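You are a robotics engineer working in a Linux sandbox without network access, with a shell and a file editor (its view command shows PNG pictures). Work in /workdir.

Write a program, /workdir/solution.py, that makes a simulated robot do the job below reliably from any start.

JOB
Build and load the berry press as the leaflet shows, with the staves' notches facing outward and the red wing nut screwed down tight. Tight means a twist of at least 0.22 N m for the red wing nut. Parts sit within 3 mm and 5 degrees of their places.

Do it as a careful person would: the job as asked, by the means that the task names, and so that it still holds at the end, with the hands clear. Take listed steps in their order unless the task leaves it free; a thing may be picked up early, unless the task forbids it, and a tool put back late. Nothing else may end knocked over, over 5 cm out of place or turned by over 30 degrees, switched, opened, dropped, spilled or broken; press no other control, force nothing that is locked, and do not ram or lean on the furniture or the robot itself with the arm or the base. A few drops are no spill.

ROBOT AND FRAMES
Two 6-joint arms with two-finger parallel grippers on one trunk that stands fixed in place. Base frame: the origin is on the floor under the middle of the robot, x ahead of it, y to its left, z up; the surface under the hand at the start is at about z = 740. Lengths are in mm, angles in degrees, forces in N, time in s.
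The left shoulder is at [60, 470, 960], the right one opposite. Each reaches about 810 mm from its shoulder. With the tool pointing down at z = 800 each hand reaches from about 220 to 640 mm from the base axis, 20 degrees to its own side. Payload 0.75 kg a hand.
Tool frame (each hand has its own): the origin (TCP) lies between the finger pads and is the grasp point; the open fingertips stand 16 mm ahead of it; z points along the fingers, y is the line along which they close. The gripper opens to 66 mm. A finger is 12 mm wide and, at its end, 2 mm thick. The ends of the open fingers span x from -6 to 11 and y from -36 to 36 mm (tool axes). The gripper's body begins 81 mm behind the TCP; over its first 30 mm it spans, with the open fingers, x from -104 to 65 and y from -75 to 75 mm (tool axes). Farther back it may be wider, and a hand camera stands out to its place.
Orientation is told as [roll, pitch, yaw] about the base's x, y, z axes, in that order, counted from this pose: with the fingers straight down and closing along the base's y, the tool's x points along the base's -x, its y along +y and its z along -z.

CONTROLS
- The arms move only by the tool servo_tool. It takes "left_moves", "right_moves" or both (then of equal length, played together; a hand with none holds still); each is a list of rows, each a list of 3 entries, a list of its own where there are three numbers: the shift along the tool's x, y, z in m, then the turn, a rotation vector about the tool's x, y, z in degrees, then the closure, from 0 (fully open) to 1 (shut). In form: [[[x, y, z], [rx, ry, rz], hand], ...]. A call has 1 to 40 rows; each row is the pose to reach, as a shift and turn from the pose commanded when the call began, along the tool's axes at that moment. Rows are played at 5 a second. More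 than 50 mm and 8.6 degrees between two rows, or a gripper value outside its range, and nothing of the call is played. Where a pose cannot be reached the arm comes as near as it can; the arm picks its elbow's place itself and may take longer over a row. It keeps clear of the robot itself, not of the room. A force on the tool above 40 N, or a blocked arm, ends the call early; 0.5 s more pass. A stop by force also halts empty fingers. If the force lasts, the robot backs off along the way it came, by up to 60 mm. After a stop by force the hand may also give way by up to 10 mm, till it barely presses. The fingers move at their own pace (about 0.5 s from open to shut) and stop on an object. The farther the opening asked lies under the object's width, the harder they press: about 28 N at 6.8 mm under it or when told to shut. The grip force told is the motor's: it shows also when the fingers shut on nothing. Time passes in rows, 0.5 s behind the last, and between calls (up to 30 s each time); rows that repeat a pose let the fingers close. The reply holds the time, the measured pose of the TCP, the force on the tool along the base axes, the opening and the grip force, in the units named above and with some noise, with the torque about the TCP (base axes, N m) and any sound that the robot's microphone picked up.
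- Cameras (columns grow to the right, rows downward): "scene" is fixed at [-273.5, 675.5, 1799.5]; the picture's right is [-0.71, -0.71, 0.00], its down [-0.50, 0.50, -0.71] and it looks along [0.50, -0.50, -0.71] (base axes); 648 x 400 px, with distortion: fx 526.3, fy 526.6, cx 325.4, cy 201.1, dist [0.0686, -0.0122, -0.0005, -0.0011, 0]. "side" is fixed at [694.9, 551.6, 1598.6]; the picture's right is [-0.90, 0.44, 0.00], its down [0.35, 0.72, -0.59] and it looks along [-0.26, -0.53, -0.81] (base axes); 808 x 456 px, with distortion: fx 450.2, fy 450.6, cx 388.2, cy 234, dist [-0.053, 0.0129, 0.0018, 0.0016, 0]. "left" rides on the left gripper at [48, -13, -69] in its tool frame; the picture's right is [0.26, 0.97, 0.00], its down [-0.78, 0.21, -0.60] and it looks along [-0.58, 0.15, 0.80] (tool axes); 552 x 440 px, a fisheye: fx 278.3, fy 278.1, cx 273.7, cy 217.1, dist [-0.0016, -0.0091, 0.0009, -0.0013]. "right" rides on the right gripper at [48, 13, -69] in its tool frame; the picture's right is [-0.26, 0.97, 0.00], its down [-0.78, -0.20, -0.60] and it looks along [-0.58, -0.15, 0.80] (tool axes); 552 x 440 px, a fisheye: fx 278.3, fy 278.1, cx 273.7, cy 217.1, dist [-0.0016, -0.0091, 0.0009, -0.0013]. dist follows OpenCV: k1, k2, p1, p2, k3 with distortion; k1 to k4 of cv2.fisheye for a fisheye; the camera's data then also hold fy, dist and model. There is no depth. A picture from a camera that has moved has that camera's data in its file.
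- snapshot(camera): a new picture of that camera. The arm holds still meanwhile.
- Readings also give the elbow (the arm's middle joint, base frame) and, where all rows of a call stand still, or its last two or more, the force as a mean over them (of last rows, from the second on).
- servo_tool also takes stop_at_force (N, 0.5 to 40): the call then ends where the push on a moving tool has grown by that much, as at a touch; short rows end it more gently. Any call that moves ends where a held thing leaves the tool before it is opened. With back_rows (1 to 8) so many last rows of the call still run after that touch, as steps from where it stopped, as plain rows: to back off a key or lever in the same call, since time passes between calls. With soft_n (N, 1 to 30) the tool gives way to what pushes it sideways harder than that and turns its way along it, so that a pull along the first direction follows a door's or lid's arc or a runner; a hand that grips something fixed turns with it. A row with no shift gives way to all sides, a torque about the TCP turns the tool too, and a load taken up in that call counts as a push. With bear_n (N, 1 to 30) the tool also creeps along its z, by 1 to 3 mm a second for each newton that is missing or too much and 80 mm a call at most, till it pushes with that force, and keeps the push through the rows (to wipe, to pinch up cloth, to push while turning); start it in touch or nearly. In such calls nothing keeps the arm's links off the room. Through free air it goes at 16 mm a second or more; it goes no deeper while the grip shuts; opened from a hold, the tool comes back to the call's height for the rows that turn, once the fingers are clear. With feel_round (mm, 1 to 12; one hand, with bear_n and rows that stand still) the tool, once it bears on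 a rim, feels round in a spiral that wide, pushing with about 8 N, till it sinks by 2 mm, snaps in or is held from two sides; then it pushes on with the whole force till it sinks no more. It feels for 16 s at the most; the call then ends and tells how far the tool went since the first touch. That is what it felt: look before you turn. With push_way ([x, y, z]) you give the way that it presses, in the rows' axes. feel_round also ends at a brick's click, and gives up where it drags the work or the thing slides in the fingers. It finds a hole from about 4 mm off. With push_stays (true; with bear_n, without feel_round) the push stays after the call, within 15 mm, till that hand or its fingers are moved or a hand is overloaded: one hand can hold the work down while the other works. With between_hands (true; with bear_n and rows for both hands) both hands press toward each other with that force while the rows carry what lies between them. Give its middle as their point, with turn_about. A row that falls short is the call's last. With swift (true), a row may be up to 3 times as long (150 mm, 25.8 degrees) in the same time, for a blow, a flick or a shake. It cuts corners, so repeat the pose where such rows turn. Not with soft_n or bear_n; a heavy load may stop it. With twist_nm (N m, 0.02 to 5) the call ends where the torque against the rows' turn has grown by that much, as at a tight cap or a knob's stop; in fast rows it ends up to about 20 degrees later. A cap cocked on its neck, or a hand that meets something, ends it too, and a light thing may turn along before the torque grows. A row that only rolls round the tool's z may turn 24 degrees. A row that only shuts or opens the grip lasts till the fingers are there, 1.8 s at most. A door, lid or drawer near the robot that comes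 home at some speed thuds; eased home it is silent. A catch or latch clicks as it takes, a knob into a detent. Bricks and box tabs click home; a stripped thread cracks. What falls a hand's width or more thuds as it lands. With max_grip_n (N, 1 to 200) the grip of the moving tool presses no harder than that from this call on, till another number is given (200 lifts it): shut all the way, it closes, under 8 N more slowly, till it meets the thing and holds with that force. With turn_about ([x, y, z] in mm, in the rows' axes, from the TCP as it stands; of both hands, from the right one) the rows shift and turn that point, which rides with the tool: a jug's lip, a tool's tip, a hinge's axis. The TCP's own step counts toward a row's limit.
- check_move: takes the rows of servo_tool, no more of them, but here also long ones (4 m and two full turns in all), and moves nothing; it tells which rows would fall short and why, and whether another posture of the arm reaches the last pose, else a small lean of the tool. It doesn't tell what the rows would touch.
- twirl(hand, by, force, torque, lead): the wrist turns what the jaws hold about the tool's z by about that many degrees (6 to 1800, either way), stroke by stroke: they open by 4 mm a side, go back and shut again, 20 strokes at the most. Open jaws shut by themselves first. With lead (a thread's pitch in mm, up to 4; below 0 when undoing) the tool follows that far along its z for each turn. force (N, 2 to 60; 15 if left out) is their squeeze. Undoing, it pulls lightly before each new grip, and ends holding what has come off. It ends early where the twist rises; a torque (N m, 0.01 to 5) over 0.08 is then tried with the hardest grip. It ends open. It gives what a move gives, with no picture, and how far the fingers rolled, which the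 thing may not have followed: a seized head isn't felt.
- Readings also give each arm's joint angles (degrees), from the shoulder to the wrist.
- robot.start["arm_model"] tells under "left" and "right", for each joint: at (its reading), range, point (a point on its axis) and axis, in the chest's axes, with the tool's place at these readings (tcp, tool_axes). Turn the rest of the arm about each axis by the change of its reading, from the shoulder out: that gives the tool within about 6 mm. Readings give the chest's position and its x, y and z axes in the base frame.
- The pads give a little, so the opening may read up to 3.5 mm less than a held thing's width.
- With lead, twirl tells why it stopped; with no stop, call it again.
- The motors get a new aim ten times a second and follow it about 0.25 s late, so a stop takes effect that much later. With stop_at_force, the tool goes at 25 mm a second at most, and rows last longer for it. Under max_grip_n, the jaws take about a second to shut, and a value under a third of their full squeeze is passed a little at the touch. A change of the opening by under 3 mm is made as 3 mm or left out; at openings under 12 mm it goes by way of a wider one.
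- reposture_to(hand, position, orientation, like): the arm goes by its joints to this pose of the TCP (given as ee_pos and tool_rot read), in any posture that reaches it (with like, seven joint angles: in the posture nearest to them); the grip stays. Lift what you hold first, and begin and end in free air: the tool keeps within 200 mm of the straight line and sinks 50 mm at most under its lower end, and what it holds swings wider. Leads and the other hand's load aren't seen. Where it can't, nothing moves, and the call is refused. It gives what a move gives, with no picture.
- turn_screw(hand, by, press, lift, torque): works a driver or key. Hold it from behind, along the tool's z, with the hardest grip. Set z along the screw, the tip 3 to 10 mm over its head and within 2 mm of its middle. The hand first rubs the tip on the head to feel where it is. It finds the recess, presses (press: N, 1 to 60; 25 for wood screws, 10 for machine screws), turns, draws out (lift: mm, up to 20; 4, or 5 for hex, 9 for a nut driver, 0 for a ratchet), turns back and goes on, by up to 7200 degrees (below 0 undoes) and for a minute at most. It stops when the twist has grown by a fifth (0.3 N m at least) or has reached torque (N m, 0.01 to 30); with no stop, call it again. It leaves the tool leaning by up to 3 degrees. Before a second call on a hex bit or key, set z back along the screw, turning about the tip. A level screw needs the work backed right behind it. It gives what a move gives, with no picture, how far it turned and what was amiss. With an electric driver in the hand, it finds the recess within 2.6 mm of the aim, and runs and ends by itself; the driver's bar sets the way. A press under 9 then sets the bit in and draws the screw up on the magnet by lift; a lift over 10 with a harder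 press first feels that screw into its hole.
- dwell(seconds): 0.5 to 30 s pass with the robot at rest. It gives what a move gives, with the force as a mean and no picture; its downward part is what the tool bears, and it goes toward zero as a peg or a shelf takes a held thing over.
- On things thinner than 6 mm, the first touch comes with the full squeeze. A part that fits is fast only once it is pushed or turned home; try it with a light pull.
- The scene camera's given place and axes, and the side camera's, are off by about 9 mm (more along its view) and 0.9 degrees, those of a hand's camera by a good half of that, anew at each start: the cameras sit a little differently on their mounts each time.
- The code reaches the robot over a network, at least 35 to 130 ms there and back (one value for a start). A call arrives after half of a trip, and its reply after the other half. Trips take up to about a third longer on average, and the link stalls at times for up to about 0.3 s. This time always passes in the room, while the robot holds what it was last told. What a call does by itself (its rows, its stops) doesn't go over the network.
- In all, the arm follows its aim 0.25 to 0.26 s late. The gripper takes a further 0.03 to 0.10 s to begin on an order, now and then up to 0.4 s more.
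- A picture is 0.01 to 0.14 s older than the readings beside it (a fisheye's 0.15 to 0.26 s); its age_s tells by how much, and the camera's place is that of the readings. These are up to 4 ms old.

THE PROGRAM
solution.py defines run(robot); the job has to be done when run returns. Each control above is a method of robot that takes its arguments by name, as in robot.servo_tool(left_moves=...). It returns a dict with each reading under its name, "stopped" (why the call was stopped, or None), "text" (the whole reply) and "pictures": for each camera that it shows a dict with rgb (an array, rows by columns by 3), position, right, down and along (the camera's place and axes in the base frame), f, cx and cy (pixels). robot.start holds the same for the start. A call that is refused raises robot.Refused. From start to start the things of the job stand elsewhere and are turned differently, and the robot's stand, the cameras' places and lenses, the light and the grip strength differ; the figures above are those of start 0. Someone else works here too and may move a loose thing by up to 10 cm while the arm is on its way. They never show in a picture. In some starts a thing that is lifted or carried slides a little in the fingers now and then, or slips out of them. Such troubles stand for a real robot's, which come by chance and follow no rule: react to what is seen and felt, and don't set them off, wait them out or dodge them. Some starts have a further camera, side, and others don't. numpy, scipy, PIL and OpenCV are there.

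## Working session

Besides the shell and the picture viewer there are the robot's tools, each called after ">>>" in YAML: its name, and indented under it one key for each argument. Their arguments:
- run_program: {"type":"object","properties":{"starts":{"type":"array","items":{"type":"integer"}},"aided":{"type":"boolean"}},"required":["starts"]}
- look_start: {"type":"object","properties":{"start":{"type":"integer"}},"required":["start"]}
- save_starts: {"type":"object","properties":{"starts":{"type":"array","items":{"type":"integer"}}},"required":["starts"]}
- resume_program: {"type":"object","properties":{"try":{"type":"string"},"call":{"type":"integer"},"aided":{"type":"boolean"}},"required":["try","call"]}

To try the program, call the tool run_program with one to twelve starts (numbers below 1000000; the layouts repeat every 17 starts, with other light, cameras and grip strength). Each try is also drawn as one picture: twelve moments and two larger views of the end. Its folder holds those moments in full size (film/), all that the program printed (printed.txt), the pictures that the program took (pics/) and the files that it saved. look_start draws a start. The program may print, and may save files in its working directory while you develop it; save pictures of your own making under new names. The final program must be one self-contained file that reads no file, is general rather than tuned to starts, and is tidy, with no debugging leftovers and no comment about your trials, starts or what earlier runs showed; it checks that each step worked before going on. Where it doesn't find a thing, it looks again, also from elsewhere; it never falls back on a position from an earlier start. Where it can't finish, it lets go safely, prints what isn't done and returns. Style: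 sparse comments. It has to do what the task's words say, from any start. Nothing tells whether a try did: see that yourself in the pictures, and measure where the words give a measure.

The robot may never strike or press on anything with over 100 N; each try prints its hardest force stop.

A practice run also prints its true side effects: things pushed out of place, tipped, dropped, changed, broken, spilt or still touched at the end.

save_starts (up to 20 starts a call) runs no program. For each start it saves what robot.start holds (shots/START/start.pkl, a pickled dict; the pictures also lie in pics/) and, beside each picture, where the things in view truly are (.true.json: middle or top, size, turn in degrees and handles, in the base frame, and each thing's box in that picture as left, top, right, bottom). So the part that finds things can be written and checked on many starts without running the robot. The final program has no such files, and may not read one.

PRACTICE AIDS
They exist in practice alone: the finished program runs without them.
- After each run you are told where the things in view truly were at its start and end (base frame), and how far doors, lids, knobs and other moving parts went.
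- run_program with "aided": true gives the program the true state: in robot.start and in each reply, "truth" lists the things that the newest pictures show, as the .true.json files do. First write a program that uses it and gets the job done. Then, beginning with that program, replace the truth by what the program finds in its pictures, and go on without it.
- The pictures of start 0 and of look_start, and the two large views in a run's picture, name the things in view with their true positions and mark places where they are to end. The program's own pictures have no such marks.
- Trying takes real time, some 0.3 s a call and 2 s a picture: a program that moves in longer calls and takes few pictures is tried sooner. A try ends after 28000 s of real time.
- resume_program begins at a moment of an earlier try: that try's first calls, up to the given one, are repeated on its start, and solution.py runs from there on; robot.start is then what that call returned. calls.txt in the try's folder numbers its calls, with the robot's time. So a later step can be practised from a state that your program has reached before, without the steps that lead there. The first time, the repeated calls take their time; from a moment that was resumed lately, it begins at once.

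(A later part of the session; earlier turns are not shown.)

```bash
cd /workdir && cat src/55_planner.py
```

```text
# ---------------------------------------------------------------- choosing moves

def clearance(seat):
    """How far a part has to rise to be free."""
    return seat.depth + 5 if seat else 20


def handiness(shoulder, origin, p):
    """What it costs to use a place of the table for something that comes from the origin."""
    return norm(p - origin) + 3 * abs(norm((p - shoulder)[:2]) - 430)


def least(prices, count):
    return sorted((key for key in prices if prices[key] < np.inf), key=prices.get)[:count]


def choose(options):
    """The cheapest of some pairs of cost and move, if any of them can be made."""
    cost, move = min(options, key=first, default=(np.inf, None))
    return move if cost < np.inf else None


def meetings(kind, side, hold, grasp):
    """Poses of a part between the arms at which the hand that holds it and the one that takes it lean alike."""
    up, across = -unit(hold.T[:3, 2] + grasp.T[:3, 2]), unit(hold.T[:3, 2] - grasp.T[:3, 2])
    frame = np.eye(4)
    frame[:3, :3] = across, np.cross(up, across), up
    for x, y, z, aslant in product((330, 410, 490), (-70, 0, 70), (860, 930, 1000), (-25, 0, 25)):
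        yield pose(x, y, z, aslant - 90 * np.sign(SHOULDER[side][1])) @ frame @ pose(*-kind.middle)


def unhindered(mover, waiter):
    """Whether one hand, drawn back from its pose, can rise past the other; each is a side, a pose and an opening."""
    (side, T, _), (other, still, width) = mover, waiter
    return Relief(apply(still, hand_cloud(other, width))).room(apply(T @ pose(z=-BACK), hand_cloud(side, OPEN))) >= 12


def cheapest(ways, count):
    """The best few of some ways to hold a part, for each arm."""
    ranked = sorted(ways, key=lambda key: ways[key][0] + key[1].cost)
    return [key for side in SHOULDER for key in [key for key in ranked if key[0] == side][:count]]


class Planner(Bench):
    @staticmethod
    def holds(kind, T, relief, rise, how=station):
        """Cost and pose for each arm and grasp that can hold a part there."""
        found = {(side, grasp): how(side, kind, T, grasp, relief, rise) for side in SHOULDER for grasp in GRASPS[kind]}
        return {key: value for key, value in found.items() if value[0] < np.inf}

    def takes(self, thing):
        """The ways to take a part from where it is."""
        relief = self.relief(thing)
        found = self.holds(thing.kind, thing.T, relief, clearance(thing.seat))
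        if thing.kind is BLOCK and not thing.seat and min([cost for cost, _ in found.values()], default=np.inf) > 4:
            askew = self.holds(BLOCK, thing.T, relief, clearance(None), skewed)
            found = {key: value for key, value in askew.items() if key[1].width < 30} | found
        return found

    def spots(self, kind, relief, order, tight=False, rest=None):
        """Free poses on the table, in the order of a cost of their places."""
        nearest = max(self.front + (10 if tight else kind.radius - 10), 245)
        places = [np.array([x, y, TABLE]) for x in np.arange(nearest, 640, 20) for y in range(-560, 561, 20)]
        period, rest, skin = kind.period if rest is None else 360, np.eye(4) if rest is None else rest, kind.shape.skin(4)
        cloud = np.vstack([skin, apply(rest, skin)]) * [1, 1, 0]
        for p in sorted(places, key=order)[:500]:
            for yaw in range(0, period, 45):
                if relief.room(apply(pose(*p, yaw), cloud)) >= (7.5 if tight else 12):
                    yield pose(*p, yaw) @ rest

    def halts(self, thing, seat, relief):
        """Where a part may be put down to be taken up anew: the pose, the seat if it is one, and what that costs."""
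        for other in SEATS[thing.kind]:
            if other is not seat and all(t.seat is not other for t in self.things):
                yield self.base @ other.at, other, 7 if other.play else 3
        for tight in (False, True):
            for T in self.spots(thing.kind, relief, lambda p: max(norm((p - s)[:2]) for s in SHOULDER.values()), tight):
                yield T, None, (20 if thing.kind is STAVE else 3) + 10 * tight

    def lifts(self, thing, side, relief):
        """For each grasp by which an arm can lift a fallen part: the cost, and the part's pose that it goes by."""
        twins = [thing.T @ pose(yaw=a) for a in range(0, 360, max(thing.kind.period, 30))]
        ways = {g: min(((rate(side, T @ g.entry, g.opening, relief, clearance(None)), T) for T in twins), key=first)
                for g in GRASPS[thing.kind] + RIGHTING[thing.kind]}
        return {g: (cost + g.cost + thing.distrust(side, g), T) for g, (cost, T) in ways.items() if cost < np.inf}

    def righting(self, thing):
        """A move that gets a fallen part onto its foot, or else lays it down where this can be done."""
        kind, relief, options = thing.kind, self.relief(thing), []
        feet = [(kind.resting(way), 0) for way in (0 * EX, 180 * EX)[:1 + kind.reversible]]
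        feet += [(kind.resting(way), 1 + norm(way) / 30) for way in TIPPING.get(kind, [])]
        lying = [(kind.resting(way), None) for way in LYING.get(kind, [])]
        for side in SHOULDER:
            lifts, order = self.lifts(thing, side, relief), partial(handiness, SHOULDER[side], thing.T[:3, 3])
            finishes = {g: g.cost + min(slant(side, pose(z=TABLE) @ rest @ g.T, g.opening) + extra for rest, extra in feet)
                        for g in RIGHTING[kind] if lifts}
            for rest, extra in feet + lying:
                bare, enough = pose(z=TABLE) @ rest, len(options) + 100
                usable = least({g: cost + slant(side, bare @ g.T, g.opening) for g, (cost, _) in lifts.items()}, 10)
                onward = least({g: cost + slant(side, bare @ g.entry, g.opening) for g, cost in finishes.items() if extra is None}, 12)
                for goal in islice(self.spots(kind, relief, order, rest=rest), 400 if usable and (onward or extra is not None) else 0):
                    ends = {g: lifts[g][0] + rate(side, goal @ g.T, g.opening, relief, clearance(None)) for g in usable}
                    then = extra
                    if onward and min(ends.values()) < np.inf:
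                        then = 4 + min(finishes[g] + rate(side, goal @ g.entry, g.opening, relief, clearance(None)) for g in onward)
                    options += [(ends[g] + then, Move(thing, self.arms[side], g, lifts[g][1], goal)) for g in least(ends, 10)]
                    if sum(cost < np.inf for cost, _ in options) > enough:
                        break
        log('RIGHT', kind.name, 'cost %.1f' % min([np.inf] + [o[0] for o in options]), len(options))  #D
        return choose(options)

    def passing(self, thing):
        """A move in which one hand lifts a fallen part and holds it out for the other to take by its top."""
        kind, relief, options = thing.kind, self.relief(thing), []
        for side, other in permutations(SHOULDER):
            lifts = self.lifts(thing, side, relief)
            for hold in least({g: cost for g, (cost, _) in lifts.items()}, 6):
                hand = cKDTree(apply(hold.T, hand_cloud(side, hold.opening)))
                gaps = {g: hand.query(apply(g.entry, hand_cloud(other, g.opening)[::2]), distance_upper_bound=30)[0].min() for g in GRASPS[kind]}
                fits = {g: g.cost + 60 / min(room, 30) + thing.distrust(other, g) for g, room in gaps.items() if room > 10}
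                for grasp in least(fits, 5):
                    for T in meetings(kind, side, hold, grasp):
                        cost = rate(side, T @ hold.T, hold.opening, relief, 40) + rate(other, T @ grasp.T, grasp.opening, relief, 40)
                        move = Move(thing, self.arms[side], hold, lifts[hold][1], lifts[hold][1], None, (T, grasp))
                        options += [(cost + lifts[hold][0] + fits[grasp] + T[2, 3] / 70, move)] * int(cost < np.inf)
        for cost, move in sorted(options, key=first)[:60]:
            T, grasp = move.relay
            hands = [(side, T @ g.T, g.opening) for side, g in zip(sorted(SHOULDER, key=move.arm.side.__ne__), (move.grasp, grasp))]
            if relief.room(apply(T, kind.shape.skin(4))) >= 12 and all(unhindered(*pair) for pair in permutations(hands)):
                log('PASS', 'cost %.1f' % cost, len(options), T[:3, 3], [round(lean_of(h[1] @ DOWN)) for h in hands])  #D
                return move
        return None

    def dragging(self, thing):
        """The arm, the tool's pose on a part's back and the shift that get it the most room."""
        relief, P, middle = self.relief(thing), thing.points(), apply(thing.T, thing.kind.middle)
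        tracks = [[polar(way, length) for length in (0, 15, 30, 45)] for way in range(0, 360, 30)]
        crowds = [sum(relief.crowd(P[::9] + shift) for shift in track) for track in tracks]
        sites = [middle] + [middle + polar(a, 0.6 * thing.kind.radius) for a in range(0, 360, 45)]
        tops = [P[np.argmax(P[:, 2] - np.linalg.norm((P - site)[:, :2], axis=1))] for site in sites]
        options = []
        for side, top, yaw, tilt in product(SHOULDER, tops, range(0, 360, 45), (0, 25, -25)):
            touch = pose(*top, yaw) @ turn(EY * tilt) @ DOWN @ pose(-4, 0, -16)
            for i in np.argsort(crowds)[:3]:
                cost = max(rate(side, shifted(touch, shift + 6 * EZ), 0, relief, 20) for shift in tracks[i])
                options.append((cost + 20 * crowds[i] + norm(top - middle) / 5, (self.arms[side], touch, tracks[i][-1])))
        log('DRAG FREE', thing.kind.name, min(o[0] for o in options))  #D
        return choose(options)

    def plan(self, things, seat):
        """The next move toward filling a seat: thing, arm, grasp, the thing's pose, its goal and the seat there."""
        kind, picks, options = seat.kind, {thing: self.takes(thing) for thing in things}, []
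        if kind is STAVE:
            awkward = [t for t in things if picks[t] and min(cost + key[1].cost * 9 for key, (cost, _) in picks[t].items()) > 9]
            things = [t for t in things if t.seat] or awkward or things
        relief = self.relief(*things[:len(things) == 1], *[t for t in things if t.seat is seat])
        if kind is HOOP:
            relief = self.relief(*things, *self.of(STAVE))
        ends = self.holds(kind, self.base @ seat.at, relief, clearance(seat), partial(station, period=15) if kind is NUT else station)
        if kind in (PLATE, NUT):
            ends = {key: (cost + (lean_of(key[1].T @ DOWN) / 20) ** 2, T) for key, (cost, T) in ends.items()}

        def pair(thing, places, then, there):
            for key in picks[thing].keys() & places.keys():
                cost = picks[thing][key][0] + places[key][0] + key[1].cost + then + thing.distrust(*key)
                options.append((cost, Move(thing, self.arms[key[0]], key[1], picks[thing][key][1], places[key][1], there)))
        for thing in things:
            pair(thing, ends, 0, seat)
        if ends and min(map(first, options), default=99) > (8 if seat.narrow else 11):
            thing = min(things, key=lambda t: min([cost for cost, _ in picks[t].values()], default=np.inf))
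            early, late = cheapest(picks[thing], 12), cheapest(ends, 12)
            relief, enough = self.relief(thing), len(options) + 100
            for T, there, extra in self.halts(thing, seat, relief) if early else ():
                rise = clearance(there)
                onward = min(station(side, kind, T, grasp, relief, rise)[0] + ends[side, grasp][0] + grasp.cost for side, grasp in late)
                if onward < np.inf:
                    places = {key: station(key[0], kind, T, key[1], relief, rise) for key in (picks[thing] if there else early)}
                    pair(thing, {key: place for key, place in places.items() if place[0] < np.inf}, onward + extra, there)
                if len(options) > enough:
                    break
        log('plan', kind.name, SEATS[kind].index(seat), 'cost %.1f' % min(map(first, options), default=np.inf), len(ends), [len(p) for p in picks.values()])  #D
        return choose(options)

    @staticmethod
    def awkwardness(p):
        """About how many extra moves the job takes with the base at this point."""
        left, right = (norm((p - SHOULDER[side])[:2]) for side in ('left', 'right'))
        ring = np.array([p + polar(a, 62) for a in range(0, 360, 18)])
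        far = [np.linalg.norm((ring - SHOULDER[side])[:, :2], axis=1) > 564 for side in ('left', 'right')]
        if min(left, right) > 530 or (far[0] & far[1]).any():
            return 100 + min(left, right) / 100
        return far[0].sum() * 0.6 + np.clip((right - 570) / 16, 0, 7)

    def better_place(self):
        """A pull on the base that pays, if any: the arm, the shift, and the parts that lie in the way."""
        here = self.base[:3, 3]
        movable = [t for t in self.things if t.kind not in (STAVE, BAG)]
        fixed = np.vstack([t.points()[::5] for t in self.things + self.fixtures if t not in movable] + [self.walls])
        trees = [cKDTree(P[:, :2]) for P in [fixed] + [t.points()[::5] for t in movable]]
        feet = np.vstack([BASE.skin(4), SPOUT.skin(4)]) @ self.base[:3, :3].T
        feet = feet[np.linalg.norm(feet[:, :2], axis=1) > 100][::4, :2]

        def room(p):
            return np.array([min(tree.query(feet + p[:2])[0].min(), tree.query(p[:2])[0] - 98) for tree in trees])
        needed, best = np.minimum(room(here) - 1, 12), (self.awkwardness(here), None, None, [])
        for side, aslant, length in product(SHOULDER, span(24, 6), range(20, 200, 10)):
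            shift = polar(heading(SHOULDER[side] - here) + aslant, length)
            goal = here + shift
            cost = max(self.awkwardness(goal + polar(a, 7)) for a in (-45, 45)) + 1 + length / 120 + (aslant / 14) ** 2
            if cost >= best[0] or goal[0] < min(self.front + 100, here[0]) or room(goal)[0] < 18:
                continue
            blocked = (room(goal) < 18) | (np.array([room(p) for p in np.linspace(here, goal, 10)]) < needed).any(0)
            cost += 2.5 * blocked.sum()
            if not blocked[0] and cost < best[0] and self.rim_grasp(side, shift) is not None:
                best = cost, side, shift, [t for t, b in zip(movable, blocked[1:]) if b]
        return best[1:]

    def clearing(self, thing, shift):
        """A move that takes a part out of the way of the base."""
        kind, relief = thing.kind, self.relief(thing)
        picks = self.takes(thing)
        ways = least({key: cost + key[1].cost for key, (cost, _) in picks.items()}, 10)
        track = np.linspace(self.base[:3, 3], self.base[:3, 3] + shift, 10)
        home = SHOULDER[min(SHOULDER, key=lambda side: norm(thing.T[:3, 3] - SHOULDER[side]))]

        def order(p):
            close = np.linalg.norm(track - p, axis=1).min() < 145 + kind.radius
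            return norm(p - thing.T[:3, 3]) + 3 * max(0, abs(norm((p - home)[:2]) - 430) - 110) + 1e4 * close
        for T in self.spots(kind, relief, order):
            for side, grasp in ways:
                cost, goal = station(side, kind, T, grasp, relief, clearance(None))
                if cost < 3.5:
                    return Move(thing, self.arms[side], grasp, picks[side, grasp][1], goal)
        return None

    def rim_grasp(self, side, shift):
        """A tool pose on the base's rim from which an arm can draw it that way."""
        poses = [pose(*self.base[:3, 3], heading(shift)) @ Grasp((94.2, 0, 59.5), yaw, 0, 5).T for yaw in (90, 270)]
        return next((T for T in poses if reachable(side, T) and reachable(side, shifted(T, 1.3 * shift))), None)
```

```bash
cd /workdir && cat src/60_hands.py
```

```text
# ---------------------------------------------------------------- handling

GENTLE = (7, 3)
NUDGE = 3.0
SLACK = {BAG: 6, HOOP: 4}  # the fingers may open no wider between these and the staves


class Snagged(Exception):
    """The held part can't go on into its seat as it is."""


class Handler(Planner):
    rack_known = False

    def roomy(self, arm, T):
        return self.relief().room(apply(T, hand_cloud(arm.side, OPEN))) >= 7.5

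    def pick(self, thing, arm, grasp, T, rise):
        """Looks at a part from just behind the grasp and takes it; False if it isn't as expected."""
        kind, twist = thing.kind, inv(thing.T) @ T
        hover = T @ grasp.entry @ pose(z=-BACK)
        opening = OPEN if abs(wrap(yaw_of(twist), kind.period)) > 1 else grasp.opening
        wide = OPEN if self.roomy(arm, hover) else opening
        if abs(arm.width - wide) > 4:
            arm.open(wide)
        self.travel(arm, hover)
        if not self.sight(arm, thing) or max(gap(T, thing.T @ twist)) > 12:
            thing.failures[arm.side, grasp] += 0.5
            return False
        if thing.amiss and not thing.jammed and not thing.seat.rejects(inv(self.base) @ thing.T):
            log('fine after all', kind.name, thing.seat.error(inv(self.base) @ thing.T), true_error(self, thing))  #D
            thing.amiss = False
            return False
        goal = thing.T @ twist @ grasp.entry
        near = goal @ pose(z=-28)
        arm.closure = 1 - opening / OPEN
        arm.follow(arm.line(goal @ pose(z=-38)) + arm.line(near, goal @ pose(z=-38)))
        arm.settle(near, within=1.2)
        arm.move(goal, GENTLE)
        arm.settle(goal, within=1.8)
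        arm.close(200)
        log('gripped', arm.width, grasp.width, arm.squeeze, change(goal, arm.tool))  #D
        if kind is STAVE and grasp.width < 12 < arm.width < 15:
            arm.open(17)
            arm.move(shifted(arm.tool, 5 * EZ), GENTLE)
            arm.close(200)
            log('gripped again', arm.width, change(goal, arm.tool))  #D
        if not -4.5 < arm.width - grasp.width < 3.5:
            thing.failures[arm.side, grasp] += 1
            self.release(arm, opening)
            return False
        off = offset(inv(arm.tool) @ thing.T @ twist @ grasp.T) * [1, 0, 1, 0, 1, 0]
        arm.held, arm.grasp, arm.grip, arm.girth = thing, grasp, motion(off) @ inv(grasp.T), arm.width
        thing.seat, thing.amiss, thing.jammed = None, False, False
        arm.move(shifted(arm.tool, rise * EZ), GENTLE, rest=0)
        return True

    def sight(self, arm, thing):
        """Measures a part's pose from near by; False if it isn't there."""
        kind = thing.kind
        mates = [t for t in self.of(kind) if norm(t.T[:3, 3] - thing.T[:3, 3]) < 110 and bool(t.seat) == bool(thing.seat)]
        doubt = (1.5, 1.5, 0.5, 1, 1, 3) if thing.seat else (1.5, 1.5, 0, 1, 1, 2) if kind is STAVE else (6, 6, 0, 0, 0, 6)
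        view, bodies = self.look(arm, {t: TUMBLED if t.tumbled else doubt for t in mates}, bool(thing.seat), 26)
        if kind is STAVE and not self.rack_known:
            self.rack_known = True
            self.flip_staves()
            flipped = self.look(arm, {t: doubt for t in mates}, False, 26, arm.view(view.pic))[1]
            log('rack', [round(sum(b[t].score for t in mates), 1) for b in (bodies, flipped)])  #D
            if sum(flipped[t].score - bodies[t].score for t in mates) > 0:
                return False
            self.flip_staves()
        good = merit(view, bodies[thing])
        log('sight', kind.name, 'score %.2f merit %.2f' % (bodies[thing].score, good), bodies[thing].d, change(arm.tool, view.tool))  #D
        if bodies[thing].score < 0.35 or (good < 0.08 and not thing.seat and not thing.tumbled):
            if (not thing.seat or bodies[thing].score < 0.25) and not self.holder():
                self.lose(thing)
            return False
        arm.adopt(view)
        thing.T, thing.shaken = bodies[thing].T, False
        return True

    def flip_staves(self):
        for thing in self.of(STAVE):
            thing.T = thing.T @ pose(yaw=180)

    def aim(self, arm, goal, seat, reach=6):
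        """Looks at the held part and its seat; returns the tool pose that puts the one in the other."""
        doubts = {t: (0.7, 0.7, 0.5, 0.7, 0.7, 1) for t in self.things if t.seat and seat.kind not in (BAG, STAVE)}
        if not self.register(arm, doubts, reach):
            self.find_base()
            raise Snagged
        arm.bias = 0.8 * arm.bias + 0.2 * arm.offset
        if arm.askew:
            raise Snagged
        return goal @ inv(arm.grip)

    def align(self, arm, goal, seat, height):
        """Steadies the held part that high over its goal, by eye; returns the tool pose at the goal."""
        for _ in range(3):
            T = goal @ inv(arm.grip)
            arm.settle(lean_to_reach(arm.side, shifted(T, height * EZ), arm.grip[:3, 3]), arm.grip[:3, 3], 0.7)
            T = self.aim(arm, goal, seat)
            d = arm.miss(shifted(T, height * EZ), arm.grip[:3, 3])
            log('gate', d)  #D
            if norm(d[:2]) < 1.1 and norm(d[3:]) < 2.2:
                break
        return T

    def present(self, arm, goal, seat, stray):
        """Brings the held part to rest just over the mouth of its seat; returns the tool pose under it at the goal's level."""
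        frame, depth, gate = self.base @ seat.at, seat.depth, 8 if seat.narrow else 4
        start, goal = (frame @ shift @ inv(frame) @ goal for shift in (seat.aside, seat.mouth @ pose(*stray)))
        self.travel(arm, lean_to_reach(arm.side, shifted(start @ inv(arm.grip), (depth + 16) * EZ), arm.grip[:3, 3]))
        T = self.aim(arm, goal, seat, 16)
        over, low = (lean_to_reach(arm.side, shifted(T, (depth + h) * EZ), arm.grip[:3, 3]) for h in (14, gate))
        arm.follow(arm.line(over) + arm.line(low, over), GENTLE)
        return self.align(arm, goal, seat, depth + gate)

    @staticmethod
    def sink(arm, T, height, most=np.inf):
        """Lowers the held part straight down to that height over its goal; returns the height it has reached."""
        arm.move(shifted(arm.tool, max(arm.miss(T, arm.grip[:3, 3])[2] + height, -most) * EZ), CREEP, rest=1)
        log('sunk to', height, arm.miss(T, arm.grip[:3, 3]), arm.force)  #D
        return -arm.miss(T, arm.grip[:3, 3])[2]

    def creep(self, arm, T, height):
        """Lowers the held part in small steps, and keeps it on its line."""
        for _ in range(int((-arm.miss(T, arm.grip[:3, 3])[2] - height) / 3) + 2):
            reached = self.sink(arm, T, height, 3)
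            if reached < height + 1:
                break
            arm.steer(shifted(T, reached * EZ), arm.grip[:3, 3], 0.7)

    def lower(self, arm, goal, seat, stray):
        """Takes the held part down to its goal."""
        if seat.play and max(gap(arm.tool @ arm.grip, goal)) < 12:
            return self.bed(arm, goal, seat, NUDGE)
        T = self.present(arm, goal, seat, stray)
        grip = arm.grip
        if seat.narrow:
            self.creep(arm, T, seat.depth - 1)
        for height in seat.stages:
            reached = self.sink(arm, T, height)
            if reached > height + 7:
                raise Snagged
            if seat.kind is BOARD:
                self.look(arm)
                if gap(grip, arm.grip)[1] > 5:
                    raise Snagged
                arm.steer(shifted(T, reached * EZ), arm.grip[:3, 3], 0.9)
        if seat.play and not seat.fall:
            self.bed(arm, goal, seat, min(seat.stages) - 1)
        elif not any(self.sink(arm, T, seat.fall - 2) < seat.fall + limit for limit in (1.5, seat.proud + 0.5)):
            raise Snagged
        arm.held.jammed = seat.kind is HOOP  # the inner finger tips staves inward; easing the hoop by a lug frees them

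    def bed(self, arm, goal, seat, height):
        """The last millimetres into a seat that doesn't guide the part."""
        T = self.align(arm, goal, seat, height)
        height = self.sink(arm, T, 0.5)
        if height > 6.5:
            raise Snagged
        arm.settle(shifted(T, height * EZ), arm.grip[:3, 3], 0.8)

    def stand(self, arm, goal):
        """Takes the held part down to a place on the table."""
        self.travel(arm, lean_to_reach(arm.side, shifted(goal @ inv(arm.grip), 18 * EZ), arm.grip[:3, 3]))
        self.look(arm)
        T, point = goal @ inv(arm.grip), arm.grip[:3, 3]
        arm.settle(lean_to_reach(arm.side, shifted(T, 8 * EZ), point), point, 3)
        if not any(self.sink(arm, T, -2) < limit for limit in (1.5, 14)):
            raise Snagged

    def put(self, arm, goal, seat, stray=(0, 0)):
        """Sets the held part down; where it hangs, backs off and returns False."""
        thing = arm.held
        try:
            if seat:
                self.lower(arm, goal, seat, stray)
            else:
                self.stand(arm, goal)
        except Snagged:
            log('SNAGGED', gap(inv(arm.grasp.T), arm.grip))  #D
            arm.sag, low = SAG, apply(arm.tool @ arm.grip, thing.kind.shape.skin(4))[:, 2].min()
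            arm.move(shifted(arm.tool, max(0, goal[2, 3] + clearance(seat) + 5 - low) * EZ), GENTLE)
            return False
        thing.T, thing.seat = goal if seat else thing.kind.settled(goal), seat
        self.release(arm, min(arm.width + SLACK.get(thing.kind, OPEN), arm.grasp.opening + 2))
        if seat:
            self.inspect(arm, thing)
        elif thing.tumbled and thing.kind in TIPPING:
            thing.shaken = True
            self.lose(thing)
        return True

    def set_aside(self, arm):
        """Puts the held part on a free spot of the table."""
        kind, relief, grasp = arm.held.kind, self.relief(arm.held), copy(arm.grasp)
        for grasp.T, most in product((inv(arm.grip), arm.grasp.T), (4, 12)):
            for T in self.spots(kind, relief, partial(handiness, SHOULDER[arm.side], arm.tool[:3, 3])):
                cost, goal = station(arm.side, kind, T, grasp, relief, clearance(None))
                if cost < most + (lean_of(grasp.T @ DOWN) / 30) ** 2:
                    arm.grip = inv(grasp.T)
                    return self.put(arm, goal, None)
        return False

    def hand_over(self, giver, meeting, grasp):
        """Holds a part out for the other hand to take; the hand that is left empty draws back."""
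        thing, taker = giver.held, next(arm for arm in self.arms.values() if arm is not giver)
        self.travel(giver, meeting @ inv(giver.grip))
        self.look(giver)
        thing.T, self.busy = giver.tool @ giver.grip, taker
        if any(self.pick(thing, taker, grasp, thing.T, 0) for _ in range(2)):
            self.busy = giver
            self.release(giver, giver.grasp.opening)

    def drag_free(self, thing):
        """Draws a part that can't be gripped out into the open, with the shut fingertips on its back."""
        move = self.dragging(thing)
        if move:
            arm, touch, shift = move
            middle, thing.drags = apply(thing.T, thing.kind.middle), thing.drags + 1
            self.travel(arm, touch @ pose(z=-BACK))
            if self.sight(arm, thing):
                press = shifted(touch, apply(thing.T, thing.kind.middle) - middle - 6 * EZ)
                arm.close(200)
                arm.settle(shifted(press, 20 * EZ), within=1.5)
                arm.follow(arm.line(press) + arm.line(shifted(press, shift), press), CREEP)
                self.release(arm, 14)
                thing.shaken = True
                self.lose(thing)
        return move

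    def release(self, arm, opening):
        arm.ease()
        arm.open(opening)
        hover = arm.tool @ pose(z=-BACK)
        arm.move(hover, (10, 3), rest=0)
        if self.roomy(arm, hover):
            arm.open()

    def inspect(self, arm, thing):
        """Measures how a part and its mate sit in their seats, and marks those that have to be set again."""
        pic = arm.picture()
        view, bodies = self.look(arm, {thing: (2, 2, 3, 3, 3, 3)}, True, 12, arm.view(pic))
        error = thing.seat.error(inv(self.base) @ bodies[thing].T)
        log('PLACED', thing.kind.name, 'score %.2f' % bodies[thing].score, error)  #D
        mates = [thing]
        if thing.seat.play and error[2] < 4:
            mates = [t for t in self.of(thing.kind) if t.seat]
            for t in mates:
                t.T = pose(*t.T[:2, 3], TABLE + t.seat.at[2, 3], yaw_of(t.T))
            view, bodies = self.look(arm, {t: (2, 2, 0, 0, 0, 3) for t in mates}, True, 12, arm.view(pic))
        arm.adopt(view)
        for t in mates:
            if t is thing or bodies[t].score > 0.55:
                t.T = bodies[t].T
                t.amiss = t.jammed or t.seat.rejects(inv(self.base) @ t.T) or bodies[t].score < 0.3
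            log('seated' if t is thing else 'mate', t.kind.name, 'score %.2f' % bodies[t].score, t.seat.error(inv(self.base) @ t.T), 'AMISS' * bool(t.amiss), true_error(self, t))  #D
        if thing.kind is STAVE and not thing.amiss:
            thing.T = self.base @ thing.seat.at
        if thing.kind is HOOP and self.wedged(arm, pic):
            thing.amiss = thing.jammed = True

    def wedged(self, arm, pic):
        """Whether the hoop holds a stave tipped inward, where it would stand in the way of the boards."""
        staves, top = [t for t in self.of(STAVE) if t.seat], np.array([0, -7, 95])
        bodies = self.look(arm, {t: (0.3, 1, 0.3, 2, 0.5, 0.5) for t in staves}, True, 10, arm.view(pic))[1]
        leans = [top[1] - apply(inv(t.T) @ bodies[t].T, top)[1] for t in staves if bodies[t].score > 0.4]
        log('leans', np.array(leans))  #D
        return max(leans, default=0) > 2.5

    def recover(self, arm):
        """After a move that was cut short: lifts the hand clear, and finds the part again if it has fallen."""
        thing = arm.held
        dropped = thing and arm.width < arm.girth / 2
        log('RECOVER', thing and thing.kind.name, 'held' * bool(arm.held), 'dropped' * bool(dropped), arm.tool[:3, 3], arm.width)  #D
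        arm.sync()
        if dropped:
            T, arm.held, thing.shaken = arm.tool @ arm.grip, None, True
            free = [seat for seat in SEATS[thing.kind] if all(t.seat is not seat for t in self.things)]
            thing.seat = next((seat for seat in free if norm((T - self.base @ seat.at)[:2, 3]) < 15), None)
            thing.T = pose(*T[:2, 3], TABLE + thing.seat.at[2, 3] if thing.seat else thing.kind.level, yaw_of(T))
        elif not arm.held:
            arm.open(max(arm.width, 14))
        arm.move(lean_to_reach(arm.side, shifted(arm.tool, 30 * EZ), np.zeros(3)), GENTLE)
        if dropped:
            arm.move(lean_to_reach(arm.side, shifted(arm.tool, 40 * EZ), np.zeros(3)))
            arm.open()
            if thing.seat:
                self.inspect(arm, thing)
                thing.amiss = True
            else:
                self.lose(thing)
```

```bash
cd /workdir && cat src/70_job.py
```

```text
# ---------------------------------------------------------------- the job

TURNING = Grasp((0, 0, 15), 0, 0, 33.2, 16, pad=(0, 0, 8))
PITCH, SEATED, TWIST = 2.3, 181.2, 0.35
ROLL, RISE = 168.0, 26.0


class Builder(Handler):
    tight = False

    def draw_base(self):
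        for _ in range(8):
            side, shift, hindrances = self.better_place()
            log('base at', offset(self.base), 'awkward', self.awkwardness(self.base[:3, 3]), 'shift', side, shift)  #D
            if shift is None:
                return
            if hindrances:
                self.carry(self.clearing(hindrances[0], shift), hindrances[0].kind)
                continue
            arm, T = self.arms[side], self.rim_grasp(side, shift)
            self.travel(arm, T @ pose(z=-60))
            if not self.check_base(arm):
                self.find_base()
                continue
            arm.open(15)
            arm.move(T @ pose(z=-24))
            arm.settle(T @ pose(z=-20), within=1)
            arm.move(T, CREEP)
            arm.close(200)
            log('rim', change(T, arm.tool))  #D
            self.drag(arm, shift)
            arm.open(13)
            arm.sag = SAG
            arm.move(arm.tool @ pose(z=-70))
            arm.open()
            if not self.place_base(arm):
                self.find_base()

    def drag(self, arm, shift):
        """Draws the base by its rim, keeping the fingers from climbing out."""
        start, moved = arm.tool, np.zeros(3)
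        aim = shifted(start, -10 * EZ)
        for _ in range(20):
            if (shift - moved) @ unit(shift) < 5 or arm.width < 2:
                break
            last, aim = aim, shifted(aim, (shift - moved) * min(1, 20 / norm(shift - moved)))
            arm.sag = SAG
            try:
                arm.follow(arm.line(aim, last), (3, 2), rest=0)
                aim = shifted(aim, np.clip(0.5 * (arm.force[2] - 1), -5, 5) * EZ)
            except Slipped:
                aim = shifted(start, change(start, arm.tool)[:3] * [1, 1, 0] - 8 * EZ)
            moved = change(start, arm.tool)[:3] * [1, 1, 0]
            log('drag', change(start, arm.tool), change(arm.tool, aim)[:3], arm.width, arm.force)  #D
        arm.sag = SAG
        arm.follow([joints(arm.side, shifted(start, moved))], CREEP)
        self.base = shifted(self.base, moved)

    def carry(self, move, kind):
        if not move:
            raise Unfinished('no way was found to move the ' + kind.name)
        thing, arm, grasp, T, goal, seat, relay = move
        log('move', arm.side, (GRASPS[kind] + RIGHTING[kind]).index(grasp), 'lean %.0f' % lean_of(T @ grasp.T @ DOWN), T[:3, 3], goal[:3, 3], bool(seat))  #D
        base, rise = self.base, clearance(thing.seat)
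        if seat and seat.play and thing.seat is seat:
            goal, rise = min((goal @ pose(yaw=a) for a in range(0, 360, kind.period)), key=lambda G: gap(G, T)[1]), NUDGE + 5 * thing.jammed
        for attempt in range(8):
            try:
                if not self.holder() and (attempt or not self.pick(thing, arm, grasp, T, rise)):
                    return
                if relay and not attempt:
                    self.hand_over(arm, *relay)
                if attempt > 4 or not arm.held or (seat and (arm.askew or self.base is not base)):
                    done = self.set_aside(self.holder())
                else:
                    done = self.put(arm, goal, seat, polar(135 * attempt, 1.2 * (attempt > 0))[:2])
                if done:
                    return
            except Slipped:
                self.recover(self.busy)
            thing.failures[arm.side, grasp] += 0.5
        raise Unfinished('the ' + kind.name + ' could not be put down')

    def rescue(self, things, seat):
        """A move for one of some fallen parts, the highest first."""
        for thing in sorted(things, key=lambda t: -t.points()[:, 2].max()):
            move = (lean_of(thing.T) < 30 and self.plan([thing], seat)) or self.righting(thing) or self.passing(thing)
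            if move:
                return move
        return None

    def advance(self, things, seat):
        """Does the next thing toward filling a seat. Fallen parts come first if they lie at the press, else last."""
        standing, fallen = [t for t in things if not t.tumbled], [t for t in things if t.tumbled]
        move = self.rescue(filter(self.at_press, fallen), seat) or (standing and self.plan(standing, seat))
        if not move and self.missing:
            while self.missing:
                self.find(self.missing.pop())
            return
        move = move or self.rescue([t for t in fallen if not self.at_press(t)], seat)
        stuck = (t for t in things if t.drags < 3 and (t.tumbled or (t.T[2, 3] < TABLE + 2 and not self.takes(t))))
        if move or not any(map(self.drag_free, stuck)):
            self.carry(move, seat.kind)

    def fill(self, seats):
        """Fills seats of one kind, the farthest first, and sets again what sits badly."""
        kind, resets = seats[0].kind, Counter()
        seats = sorted(seats, key=lambda s: -norm((self.base @ s.at)[:3, 3] - SHOULDER['left']))
        for _ in range(18 + 4 * len(seats)):
            done = [t.seat for t in self.of(kind) if t.seat and (not t.amiss or resets[t.seat] > 2)]
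            seat = next((s for s in seats if s not in done), None)
            if seat is None:
                return
            there = [t for t in self.of(kind) if t.seat is seat]
            resets[seat] += len(there)
            self.advance(there or [t for t in self.of(kind) if t.seat not in seats[:seats.index(seat)]], seat)
        raise Unfinished('the ' + kind.name + ' would not go into its place')

    def hub(self, arm, nut):
        """The tool's pose on the nut that leaves the wrist the longest stroke."""
        poses = [pose(*self.base[:2, 3], nut.T[2, 3], yaw_of(nut.T) + a) @ TURNING.T for a in (0, 180)]
        return min(poses, key=lambda T: (joints(arm.side, T)[5] - arm.offset[5] + ROLL) % 360)

    def sight_nut(self, arm, nut):
        """Measures how high the nut stands on the spindle and how it is turned."""
        pic, fits = arm.picture(), []
        for spin in (0, 60, -60):
            body = Body(NUT.parts, pose(*self.base[:2, 3], nut.T[2, 3], yaw_of(nut.T) + spin), (0.5, 0.5, 4, 1, 1, 20))
            swing(arm.view(pic), body, [[0], [0], span(6, 2), [0], [0], span(32, 4)])
            nut.T, expected = body.T, nut.T
            view, bodies = self.look(arm, {nut: (0.5, 0.5, 3, 1, 1, 6)}, True, 12, arm.view(pic))
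            fits.append((bodies[nut].score, view, bodies[nut].T))
            nut.T = expected
            log('nut %.2f' % bodies[nut].score, offset(inv(self.base) @ bodies[nut].T), body.d[[2, 5]], bodies[nut].d[[2, 5]])  #D
            if bodies[nut].score > 0.45:
                break
        _, view, nut.T = max(fits, key=lambda f: f[0])
        arm.adopt(view)

    def stroke(self, arm, nut):
        """Turns the nut on as far as the wrist goes; True if the twist has risen to the mark."""
        arm.roll(joints(arm.side, self.hub(arm, nut))[5] - (arm.q + arm.offset)[5], 23)
        self.sight_nut(arm, nut)
        goal = self.hub(arm, nut)
        spin = joints(arm.side, goal)[5] - (arm.q + arm.offset)[5]
        if abs(spin) > 5:
            arm.roll(spin, 23)
        arm.settle(goal @ pose(z=-RISE), within=1)
        arm.move(goal, GENTLE)
        arm.settle(goal, within=1)
        arm.close(200)
        start, tight = arm.q[5], False
        try:
            if abs(arm.width - TURNING.width) < 4:
                arm.roll(ROLL - start, 3 if nut.T[2, 3] < TABLE + SEATED + 4 else 12, twist_nm=TWIST)
        except Slipped as why:
            tight = 'torque' in str(why)
        log('stroke', arm.q[5] - start, arm.width, change(goal, arm.tool)[:3], arm.force, arm.reply[arm.side + '_wrist_torque'], tight)  #D
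        nut.T = shifted(nut.T @ pose(yaw=start - arm.q[5]), PITCH * (start - arm.q[5]) / 360 * EZ)
        if not arm.synced:
            arm.sync()
        arm.ease()
        arm.open(TURNING.opening)
        arm.move(shifted(arm.tool, RISE * EZ), (10, 3), rest=0)
        return tight

    def screw(self):
        nut, = self.of(NUT)
        arm = min(self.arms.values(), key=lambda arm: norm((self.base[:3, 3] - SHOULDER[arm.side])[:2]))
        arm.open(TURNING.opening)
        self.travel(arm, lean_to_reach(arm.side, self.hub(arm, nut) @ pose(z=-RISE), np.zeros(3)))
        stops = 0
        for _ in range(30):
            try:
                stops = (stops + 1) * (self.stroke(arm, nut) and nut.T[2, 3] < TABLE + SEATED + 4)
                if stops == 2:
                    self.sight_nut(arm, nut)  #D
                    self.tight = True
                    return
            except Slipped:
                self.recover(arm)
        raise Unfinished('the wing nut would not come tight')

    def persist(self, step, *arguments):
        """Takes a step up again after a move of it was cut short."""
        for attempt in range(4):
            try:
                if attempt and self.busy:
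                    self.recover(self.busy)
                    if self.holder() and not self.set_aside(self.holder()):
                        continue
                return step(*arguments)
            except Slipped as reason:
                why = reason
        raise Unfinished('the arm was stopped: %s' % why)

    def build(self):
        for step in (self.survey, self.draw_base):
            if step.__name__ in self.__dict__.setdefault('passed', []): continue  #D
            self.persist(step)
            self.passed.append(step.__name__); mark(self, step.__name__)  #D
        for kind, seats in SEATS.items():
            self.persist(self.fill, seats)
            if kind is BOARD:
                self.of(HOOP)[0].amiss = True
                self.persist(self.fill, SEATS[HOOP])
            mark(self, seats[0].kind.name)  #D
        self.persist(self.screw)

    def undone(self):
        good = [t.seat for t in self.things if not t.amiss]
        steps = ['seating the ' + kind.name for kind, seats in SEATS.items() if any(seat not in good for seat in seats)]
        return steps + ['tightening the wing nut'] * (not self.tight)

    def leave(self):
        """Lets go of what is held and takes the hands away."""
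        arm = self.busy
        for _ in range(3 if arm else 0):
            try:
                if arm.held:
                    arm.move(shifted(arm.tool, self.relief(arm.held).drop(apply(arm.tool @ arm.grip, arm.held.kind.shape.skin(4))) * -EZ), CREEP)
                    self.release(arm, arm.width + 8)
                return self.park(arm)
            except (Slipped, arm.robot.Refused):
                arm.sync()
                arm.open(arm.width + 8)


def run(robot):
    builder = Builder(robot)
    builder = revive(builder)  #D
    try:
        builder.build()
    except Exception as reason:
        log(_tb.format_exc())  #D
        print('Stopped:', reason)
    builder.leave()
    print('Not done: ' + ', '.join(builder.undone()) if builder.undone() else 'The press is built and screwed down.')
```

```bash
cd /workdir && cp -r src tmp/src_before_tidy && cat dev/ed.py && for f in src/*.py; do awk -v f=$f 'length($0)>120 && $0 !~ /#D$/ {print f":"NR": "length($0)}' $f; done | awk '{printf "%s%s ", $1,$2} END {print ""}'; grep -n "spread\|\.fisheye\|\.ball()\|\.size\b\|\.points\b" src/*.py dev/harness.py | cut -c1-170
```

```text
def edit(p,*pairs):
    p='/workdir/'+p; s=open(p).read()
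    for a,b in pairs:
        assert s.count(a)==1,(p,s.count(a),a); s=s.replace(a,b)
    open(p,'w').write(s)
def between(p,a,b,new):
    p='/workdir/'+p; s=open(p).read(); i=s.index(a); j=s.index(b,i+1) if b else len(s); open(p,'w').write(s[:i]+new+s[j:])
src/20_shapes.py:9:131 src/20_shapes.py:25:124 src/20_shapes.py:33:126 src/22_base.py:4:137 src/22_base.py:12:123 src/22_base.py:13:122 src/22_base.py:19:133 src/22_base.py:25:125 src/24_parts.py:9:128 src/24_parts.py:25:126 src/24_parts.py:49:132 src/32_colours.py:12:137 src/32_colours.py:26:124 src/32_colours.py:31:130 src/35_fit.py:11:125 src/35_fit.py:39:123 src/37_find.py:106:121 src/39_seek.py:12:131 src/39_seek.py:17:129 src/39_seek.py:68:129 src/40_arm.py:51:130 src/40_arm.py:78:123 src/40_arm.py:83:139 src/40_arm.py:111:123 src/45_plan.py:8:123 src/45_plan.py:21:126 src/45_plan.py:26:145 src/45_plan.py:51:140 src/45_plan.py:76:121 src/45_plan.py:95:135 src/45_plan.py:170:123 src/45_plan.py:172:126 src/45_plan.py:219:127 src/50_bench.py:13:122 src/50_bench.py:26:142 src/50_bench.py:36:124 src/50_bench.py:41:130 src/50_bench.py:184:125 src/50_bench.py:198:136 src/50_bench.py:211:130 src/50_bench.py:233:137 src/50_bench.py:234:139 src/50_bench.py:239:126 src/50_bench.py:246:123 src/50_bench.py:253:130 src/50_bench.py:274:131 src/50_bench.py:330:128 src/50_bench.py:339:130 src/50_bench.py:341:128 src/50_bench.py:350:121 src/50_bench.py:356:124 src/55_planner.py:66:122 src/55_planner.py:97:123 src/55_planner.py:102:135 src/55_planner.py:103:135 src/55_planner.py:107:132 src/55_planner.py:108:126 src/55_planner.py:121:145 src/55_planner.py:122:123 src/55_planner.py:125:133 src/55_planner.py:130:132 src/55_planner.py:131:122 src/55_planner.py:148:121 src/55_planner.py:156:128 src/55_planner.py:161:134 src/55_planner.py:168:123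 src/55_planner.py:177:136 src/55_planner.py:179:128 src/55_planner.py:180:122 src/60_hands.py:63:122 src/60_hands.py:64:123 src/60_hands.py:112:127 src/70_job.py:68:140 src/70_job.py:223:145 
src/18_shape.py:89:        mid, size = self.ball()
src/18_shape.py:117:            self.points = np.vstack(self.corners)
src/18_shape.py:118:            self.middle = (self.points.min(0) + self.points.max(0)) / 2
src/18_shape.py:119:            self.size = np.linalg.norm(self.points - self.middle, axis=1).max() + 2
src/18_shape.py:120:        return self.middle, self.size
src/18_shape.py:135:            P = P[np.argsort(-np.linalg.norm(P - self.ball()[0], axis=1))]
src/30_view.py:10:        self.fisheye = pic.get('model') == 'fisheye'
src/30_view.py:11:        self.size = np.array(pic['rgb'].shape[1::-1])
src/30_view.py:16:        if self.fisheye:
src/30_view.py:26:        undistort = cv2.fisheye.undistortPoints if self.fisheye else cv2.undistortPoints
src/30_view.py:31:        ok = (uv > margin).all(-1) & (uv < self.size - 1 - margin).all(-1)
src/30_view.py:32:        return ok & (np.linalg.norm((uv - self.c) / self.f, axis=-1) < 1.0) if self.fisheye else ok
src/35_fit.py:36:            mask = self.lens.inside(np.dstack(np.meshgrid(*map(np.arange, self.lens.size))), 0).astype(np.float32)
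src/35_fit.py:54:        self.score, self.count, self.spread = 0.0, 0, self.sigma
src/35_fit.py:160:    for b, spread in zip(free, np.sqrt(np.diag(np.linalg.inv(H))).reshape(-1, 6)):
src/35_fit.py:161:        b.spread = spread
src/35_fit.py:163:    view.spread, view.knowledge = hand.spread, np.linalg.inv(np.linalg.inv(H)[:6, :6]) - np.diag(stiffness[:6])
src/37_find.py:20:        middle = apply(T, parts[0][0].ball()[0])
src/50_bench.py:69:        loose = [thing.points() for thing in self.things + self.fixtures if thing not in without]
src/50_bench.py:184:        return Witness(arm.view(), colour, [press] + [t.points() for t in self.things + self.fixtures if t.kind is not HEAP])
src/50_bench.py:299:        if any(np.linalg.norm((t.points() - p)[:, :2], axis=1).min() < 8 for t in self.things):
src/55_planner.py:138:        relief, P, middle = self.relief(thing), thing.points(), apply(thing.T, thing.kind.middle)
src/55_planner.py:200:        fixed = np.vstack([t.points()[::5] for t in self.things + self.fixtures if t not in movable] + [self.walls])
src/55_planner.py:201:        trees = [cKDTree(P[:, :2]) for P in [fixed] + [t.points()[::5] for t in movable]]
src/70_job.py:88:        for thing in sorted(things, key=lambda t: -t.points()[:, 2].max()):
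```

```bash
cd /workdir && cat dev/harness.py && cat dev/dg.py
```

```text
# ---------------------------------------------------------------- dev harness
import pickle as _pk, time as _time, os as _os, traceback as _tb, sys as _sys
np.set_printoptions(precision=1, suppress=True, linewidth=200)
RESUME = None
_S = dict(calls=0, pics=0, t0=_time.time(), log=None, rec=None, clock=0, shows=0)
def log(*a):
    if _S['log'] is None: _S['log'] = open('log.txt', 'w')
    print('[%d %.0f]' % (_S['calls'], _S['clock']), *['%.2f' % x if isinstance(x, (float, np.floating)) else x for x in a], file=_S['log'], flush=True)
def show(view, bodies):
    _os.makedirs('ov', exist_ok=True); B = list(bodies.values()); th = solids(view, B)
    a = (255 * (view.pic['rgb'][:, :, ::-1] / 255.) ** .7).astype(np.uint8); a = cv2.resize(a, None, fx=2, fy=2, interpolation=cv2.INTER_CUBIC)
    for b in B:
        for s, at in b.parts if b.seen else ():
            t = Trace(view, s, b.placed(view) @ at, th)
            for u, r in zip(t.uv, t.rim): cv2.circle(a, tuple((((u + .5) * 2 - .5) * 16).astype(int).tolist()), 14, (0, 255, 255) if b.held else (0, 0, 255) if r else (255, 0, 255), -1, cv2.LINE_AA, 4)
    _S['shows'] += 1; cv2.imwrite('ov/%03d_%d.jpg' % (_S['calls'], _S['shows']), a[::-1, ::-1], [1, 85])
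class _Pk(_pk.Pickler):
    def persistent_id(s, o):
        if isinstance(o, _Rec): return ('robot',)
        if isinstance(o, Kind): return ('kind', [k for k, v in globals().items() if v is o][0])
        if isinstance(o, Grasp): return ('grasp', *[(list(GRASPS).index(k), w.index(o)) for k, v in GRASPS.items() for w in [v + RIGHTING.get(k, [])] if o in w][0])
        if isinstance(o, Seat): return ('seat', list(SEATS).index(o.kind), SEATS[o.kind].index(o))
    def reducer_override(s, o):
        if type(o) in (Arm, Thing): return (dict, (), None, None, iter([('__cls', type(o).__name__)] + list(o.__dict__.items())))
        return NotImplemented
def true_error(b, t):
    tr = _S.get('truth') or []; tr = tr.get('things', tr) if isinstance(tr, dict) else tr
    base = [x for x in tr if x['name'] == 'press base']; p = apply(t.T, t.kind.middle)
    c = [x for x in tr if x['name'].split()[-1] == t.kind.name.split()[-1] and norm(x['centre'] - p) < 14]
    if not c or not t.seat: return ''
    B = pose(*base[0]['centre'][:2], TABLE, yaw_of(b.base)) @ pose(y=8.4) if base else b.base
    S = B @ t.seat.at; d = apply(inv(S), c[0]['centre'])
    return 'TRUE%s %s yaw %.1f tilt %s base %s' % ('' if base else '?', d[:3] - [0, 0, t.kind.middle[2]], wrap(c[0]['yaw'] - yaw_of(S), 180), c[0]['tilt'], (B - b.base)[:2, 3])
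def true_pose(kind, T):
    tr = _S.get('truth') or []; tr = tr.get('things', tr) if isinstance(tr, dict) else tr; p = apply(T, kind.middle)
    c = sorted([x for x in tr if x['name'].split()[-1] == kind.name.split()[-1]], key=lambda x: norm(x['centre'] - p))
    return 'TRUE %s tilt %s' % (p - c[0]['centre'], c[0]['tilt']) if c else ''
def mark(b, name):
    _os.makedirs('ck', exist_ok=True); log('MARK', name, 'real %.0f' % (_time.time() - _S['t0']))
    _keep(b)
def _keep(b):
    try: _os.makedirs('ck', exist_ok=True); _Pk(open('ck/%d.pkl' % _S['calls'], 'wb')).dump(b.__dict__)
    except Exception as e: log('NOKEEP', e)
def revive(b):
    _S['b'] = b
    if not RESUME: return b
    class U(_pk.Unpickler):
        def persistent_load(s, p): return b.arms['left'].robot if p[0] == 'robot' else globals()[p[1]] if p[0] == 'kind' else (lambda k: GRASPS[k] + RIGHTING.get(k, []))(list(GRASPS)[p[1]])[p[2]] if p[0] == 'grasp' else SEATS[list(SEATS)[p[1]]][p[2]]
    memo = {}
    def back(o):
        if id(o) in memo: return memo[id(o)]
        if isinstance(o, dict) and '__cls' in o:
            x = memo[id(o)] = object.__new__(globals()[o['__cls']]); x.__dict__.update({k: back(v) if k != 'reply' else v for k, v in o.items() if k != '__cls'}); return x
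        if isinstance(o, Counter): return o
        if isinstance(o, dict): return {k: back(v) for k, v in o.items()}
        return [back(v) for v in o] if isinstance(o, list) else o
    d = U(open(RESUME, 'rb')).load(); b.__dict__.update(back(d)); _S['calls'] = int(RESUME.split('/')[-1][:-4]); return b
class _Rec:
    def __init__(s, r): s.r, s.start, s.Refused = r, r.start, r.Refused; s.f = open('rec.pkl', 'wb'); _pk.dump({k: v for k, v in r.start.items() if k != 'pictures'}, s.f)
    def __getattr__(s, name):
        def call(**kw):
            try: out = getattr(s.r, name)(**kw)
            except s.Refused as e: log('REFUSED', name, e); _pk.dump((name, kw, None), s.f); raise
            _S['calls'] += 1; _S['clock'] = out.get('clock', _S['clock'])
            keep = dict(out); _S['truth'] = out.get('truth', _S.get('truth'))
            if out.get('pictures'): keep['pictures'] = {k: dict(p, rgb=cv2.imencode('.png', p['rgb'])[1]) for k, p in out['pictures'].items()}
            keep['call'] = _S['calls']; _pk.dump((name, kw, keep), s.f); s.f.flush()
            if name == 'snapshot' and _S.get('b'): _keep(_S['b'])
            if 'sound' in out['text'].lower() or 'hear' in out['text'].lower(): log('SOUND', [l for l in out['text'].split('\n') if 'sound' in l.lower() or 'hear' in l.lower()])
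            return out
        return call
_run = run
def run(robot):
    try: _run(_Rec(robot))
    except Exception: log(_tb.format_exc()); print(_tb.format_exc().split('\n')[-2][:100])
    log('END real %.0f' % (_time.time() - _S['t0']))
"""dg.py RUN : digest of events per start"""
import sys,glob,re,os
for d in sorted(glob.glob('/workdir/runs/%s*'%sys.argv[1])):
    if not os.path.exists(d+'/log.txt'): continue
    ev=[]; k=''; n=0
    for l in open(d+'/log.txt'):
        m=re.match(r'\[(\d+) \d+\] (.*)',l)
        if not m: continue
        c,t=m[1],re.sub(r' +',' ',m[2])
        if t.startswith('plan'): k=re.match(r'plan (.*?) \d',t)[1].split()[-1]
        e=None
        if t.startswith('SNAGGED'): e='snag'
        elif t.startswith('RECOVER'): e='DROP' if 'dropped' in t else 'recover'
        elif t.startswith('LOST'): e='LOST-'+re.match(r'LOST (.*?) \[',t)[1].split()[-1]
        elif t.startswith('STOPPED') and 'torque' not in t: e='STOP('+('force' if 'force' in t else 'left' if 'left the' in t else t[20:50])+')'
        elif t.startswith('SHORT'): e='short'
        elif 'TRIES' in t: e='tries%s(%s)'%(re.search(r'TRIES (\d+)',t)[1],t.split()[1])
        elif 'AMISS' in t: e='amiss'
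        elif t.startswith('NO FREE'): e='noroute'
        elif t.startswith('REFUSED'): e='REFUSED'
        elif t.startswith('RIGHT'): e='RIGHT'
        elif t.startswith('gripped again'): e='regrip'
        elif t.startswith('stroke'): n+=1; last=t
        elif t.startswith('END'): e='real'+t.split()[-1]; k=''
        if e: ev.append('%s:%s@%s'%(k,e,c))
    p=[l.strip() for l in open(d+'/printed.txt') if 'Not fin' in l or 'Error' in l]
    print(os.path.basename(d)[4:],'strokes',n,' '.join(ev),p or '')
```

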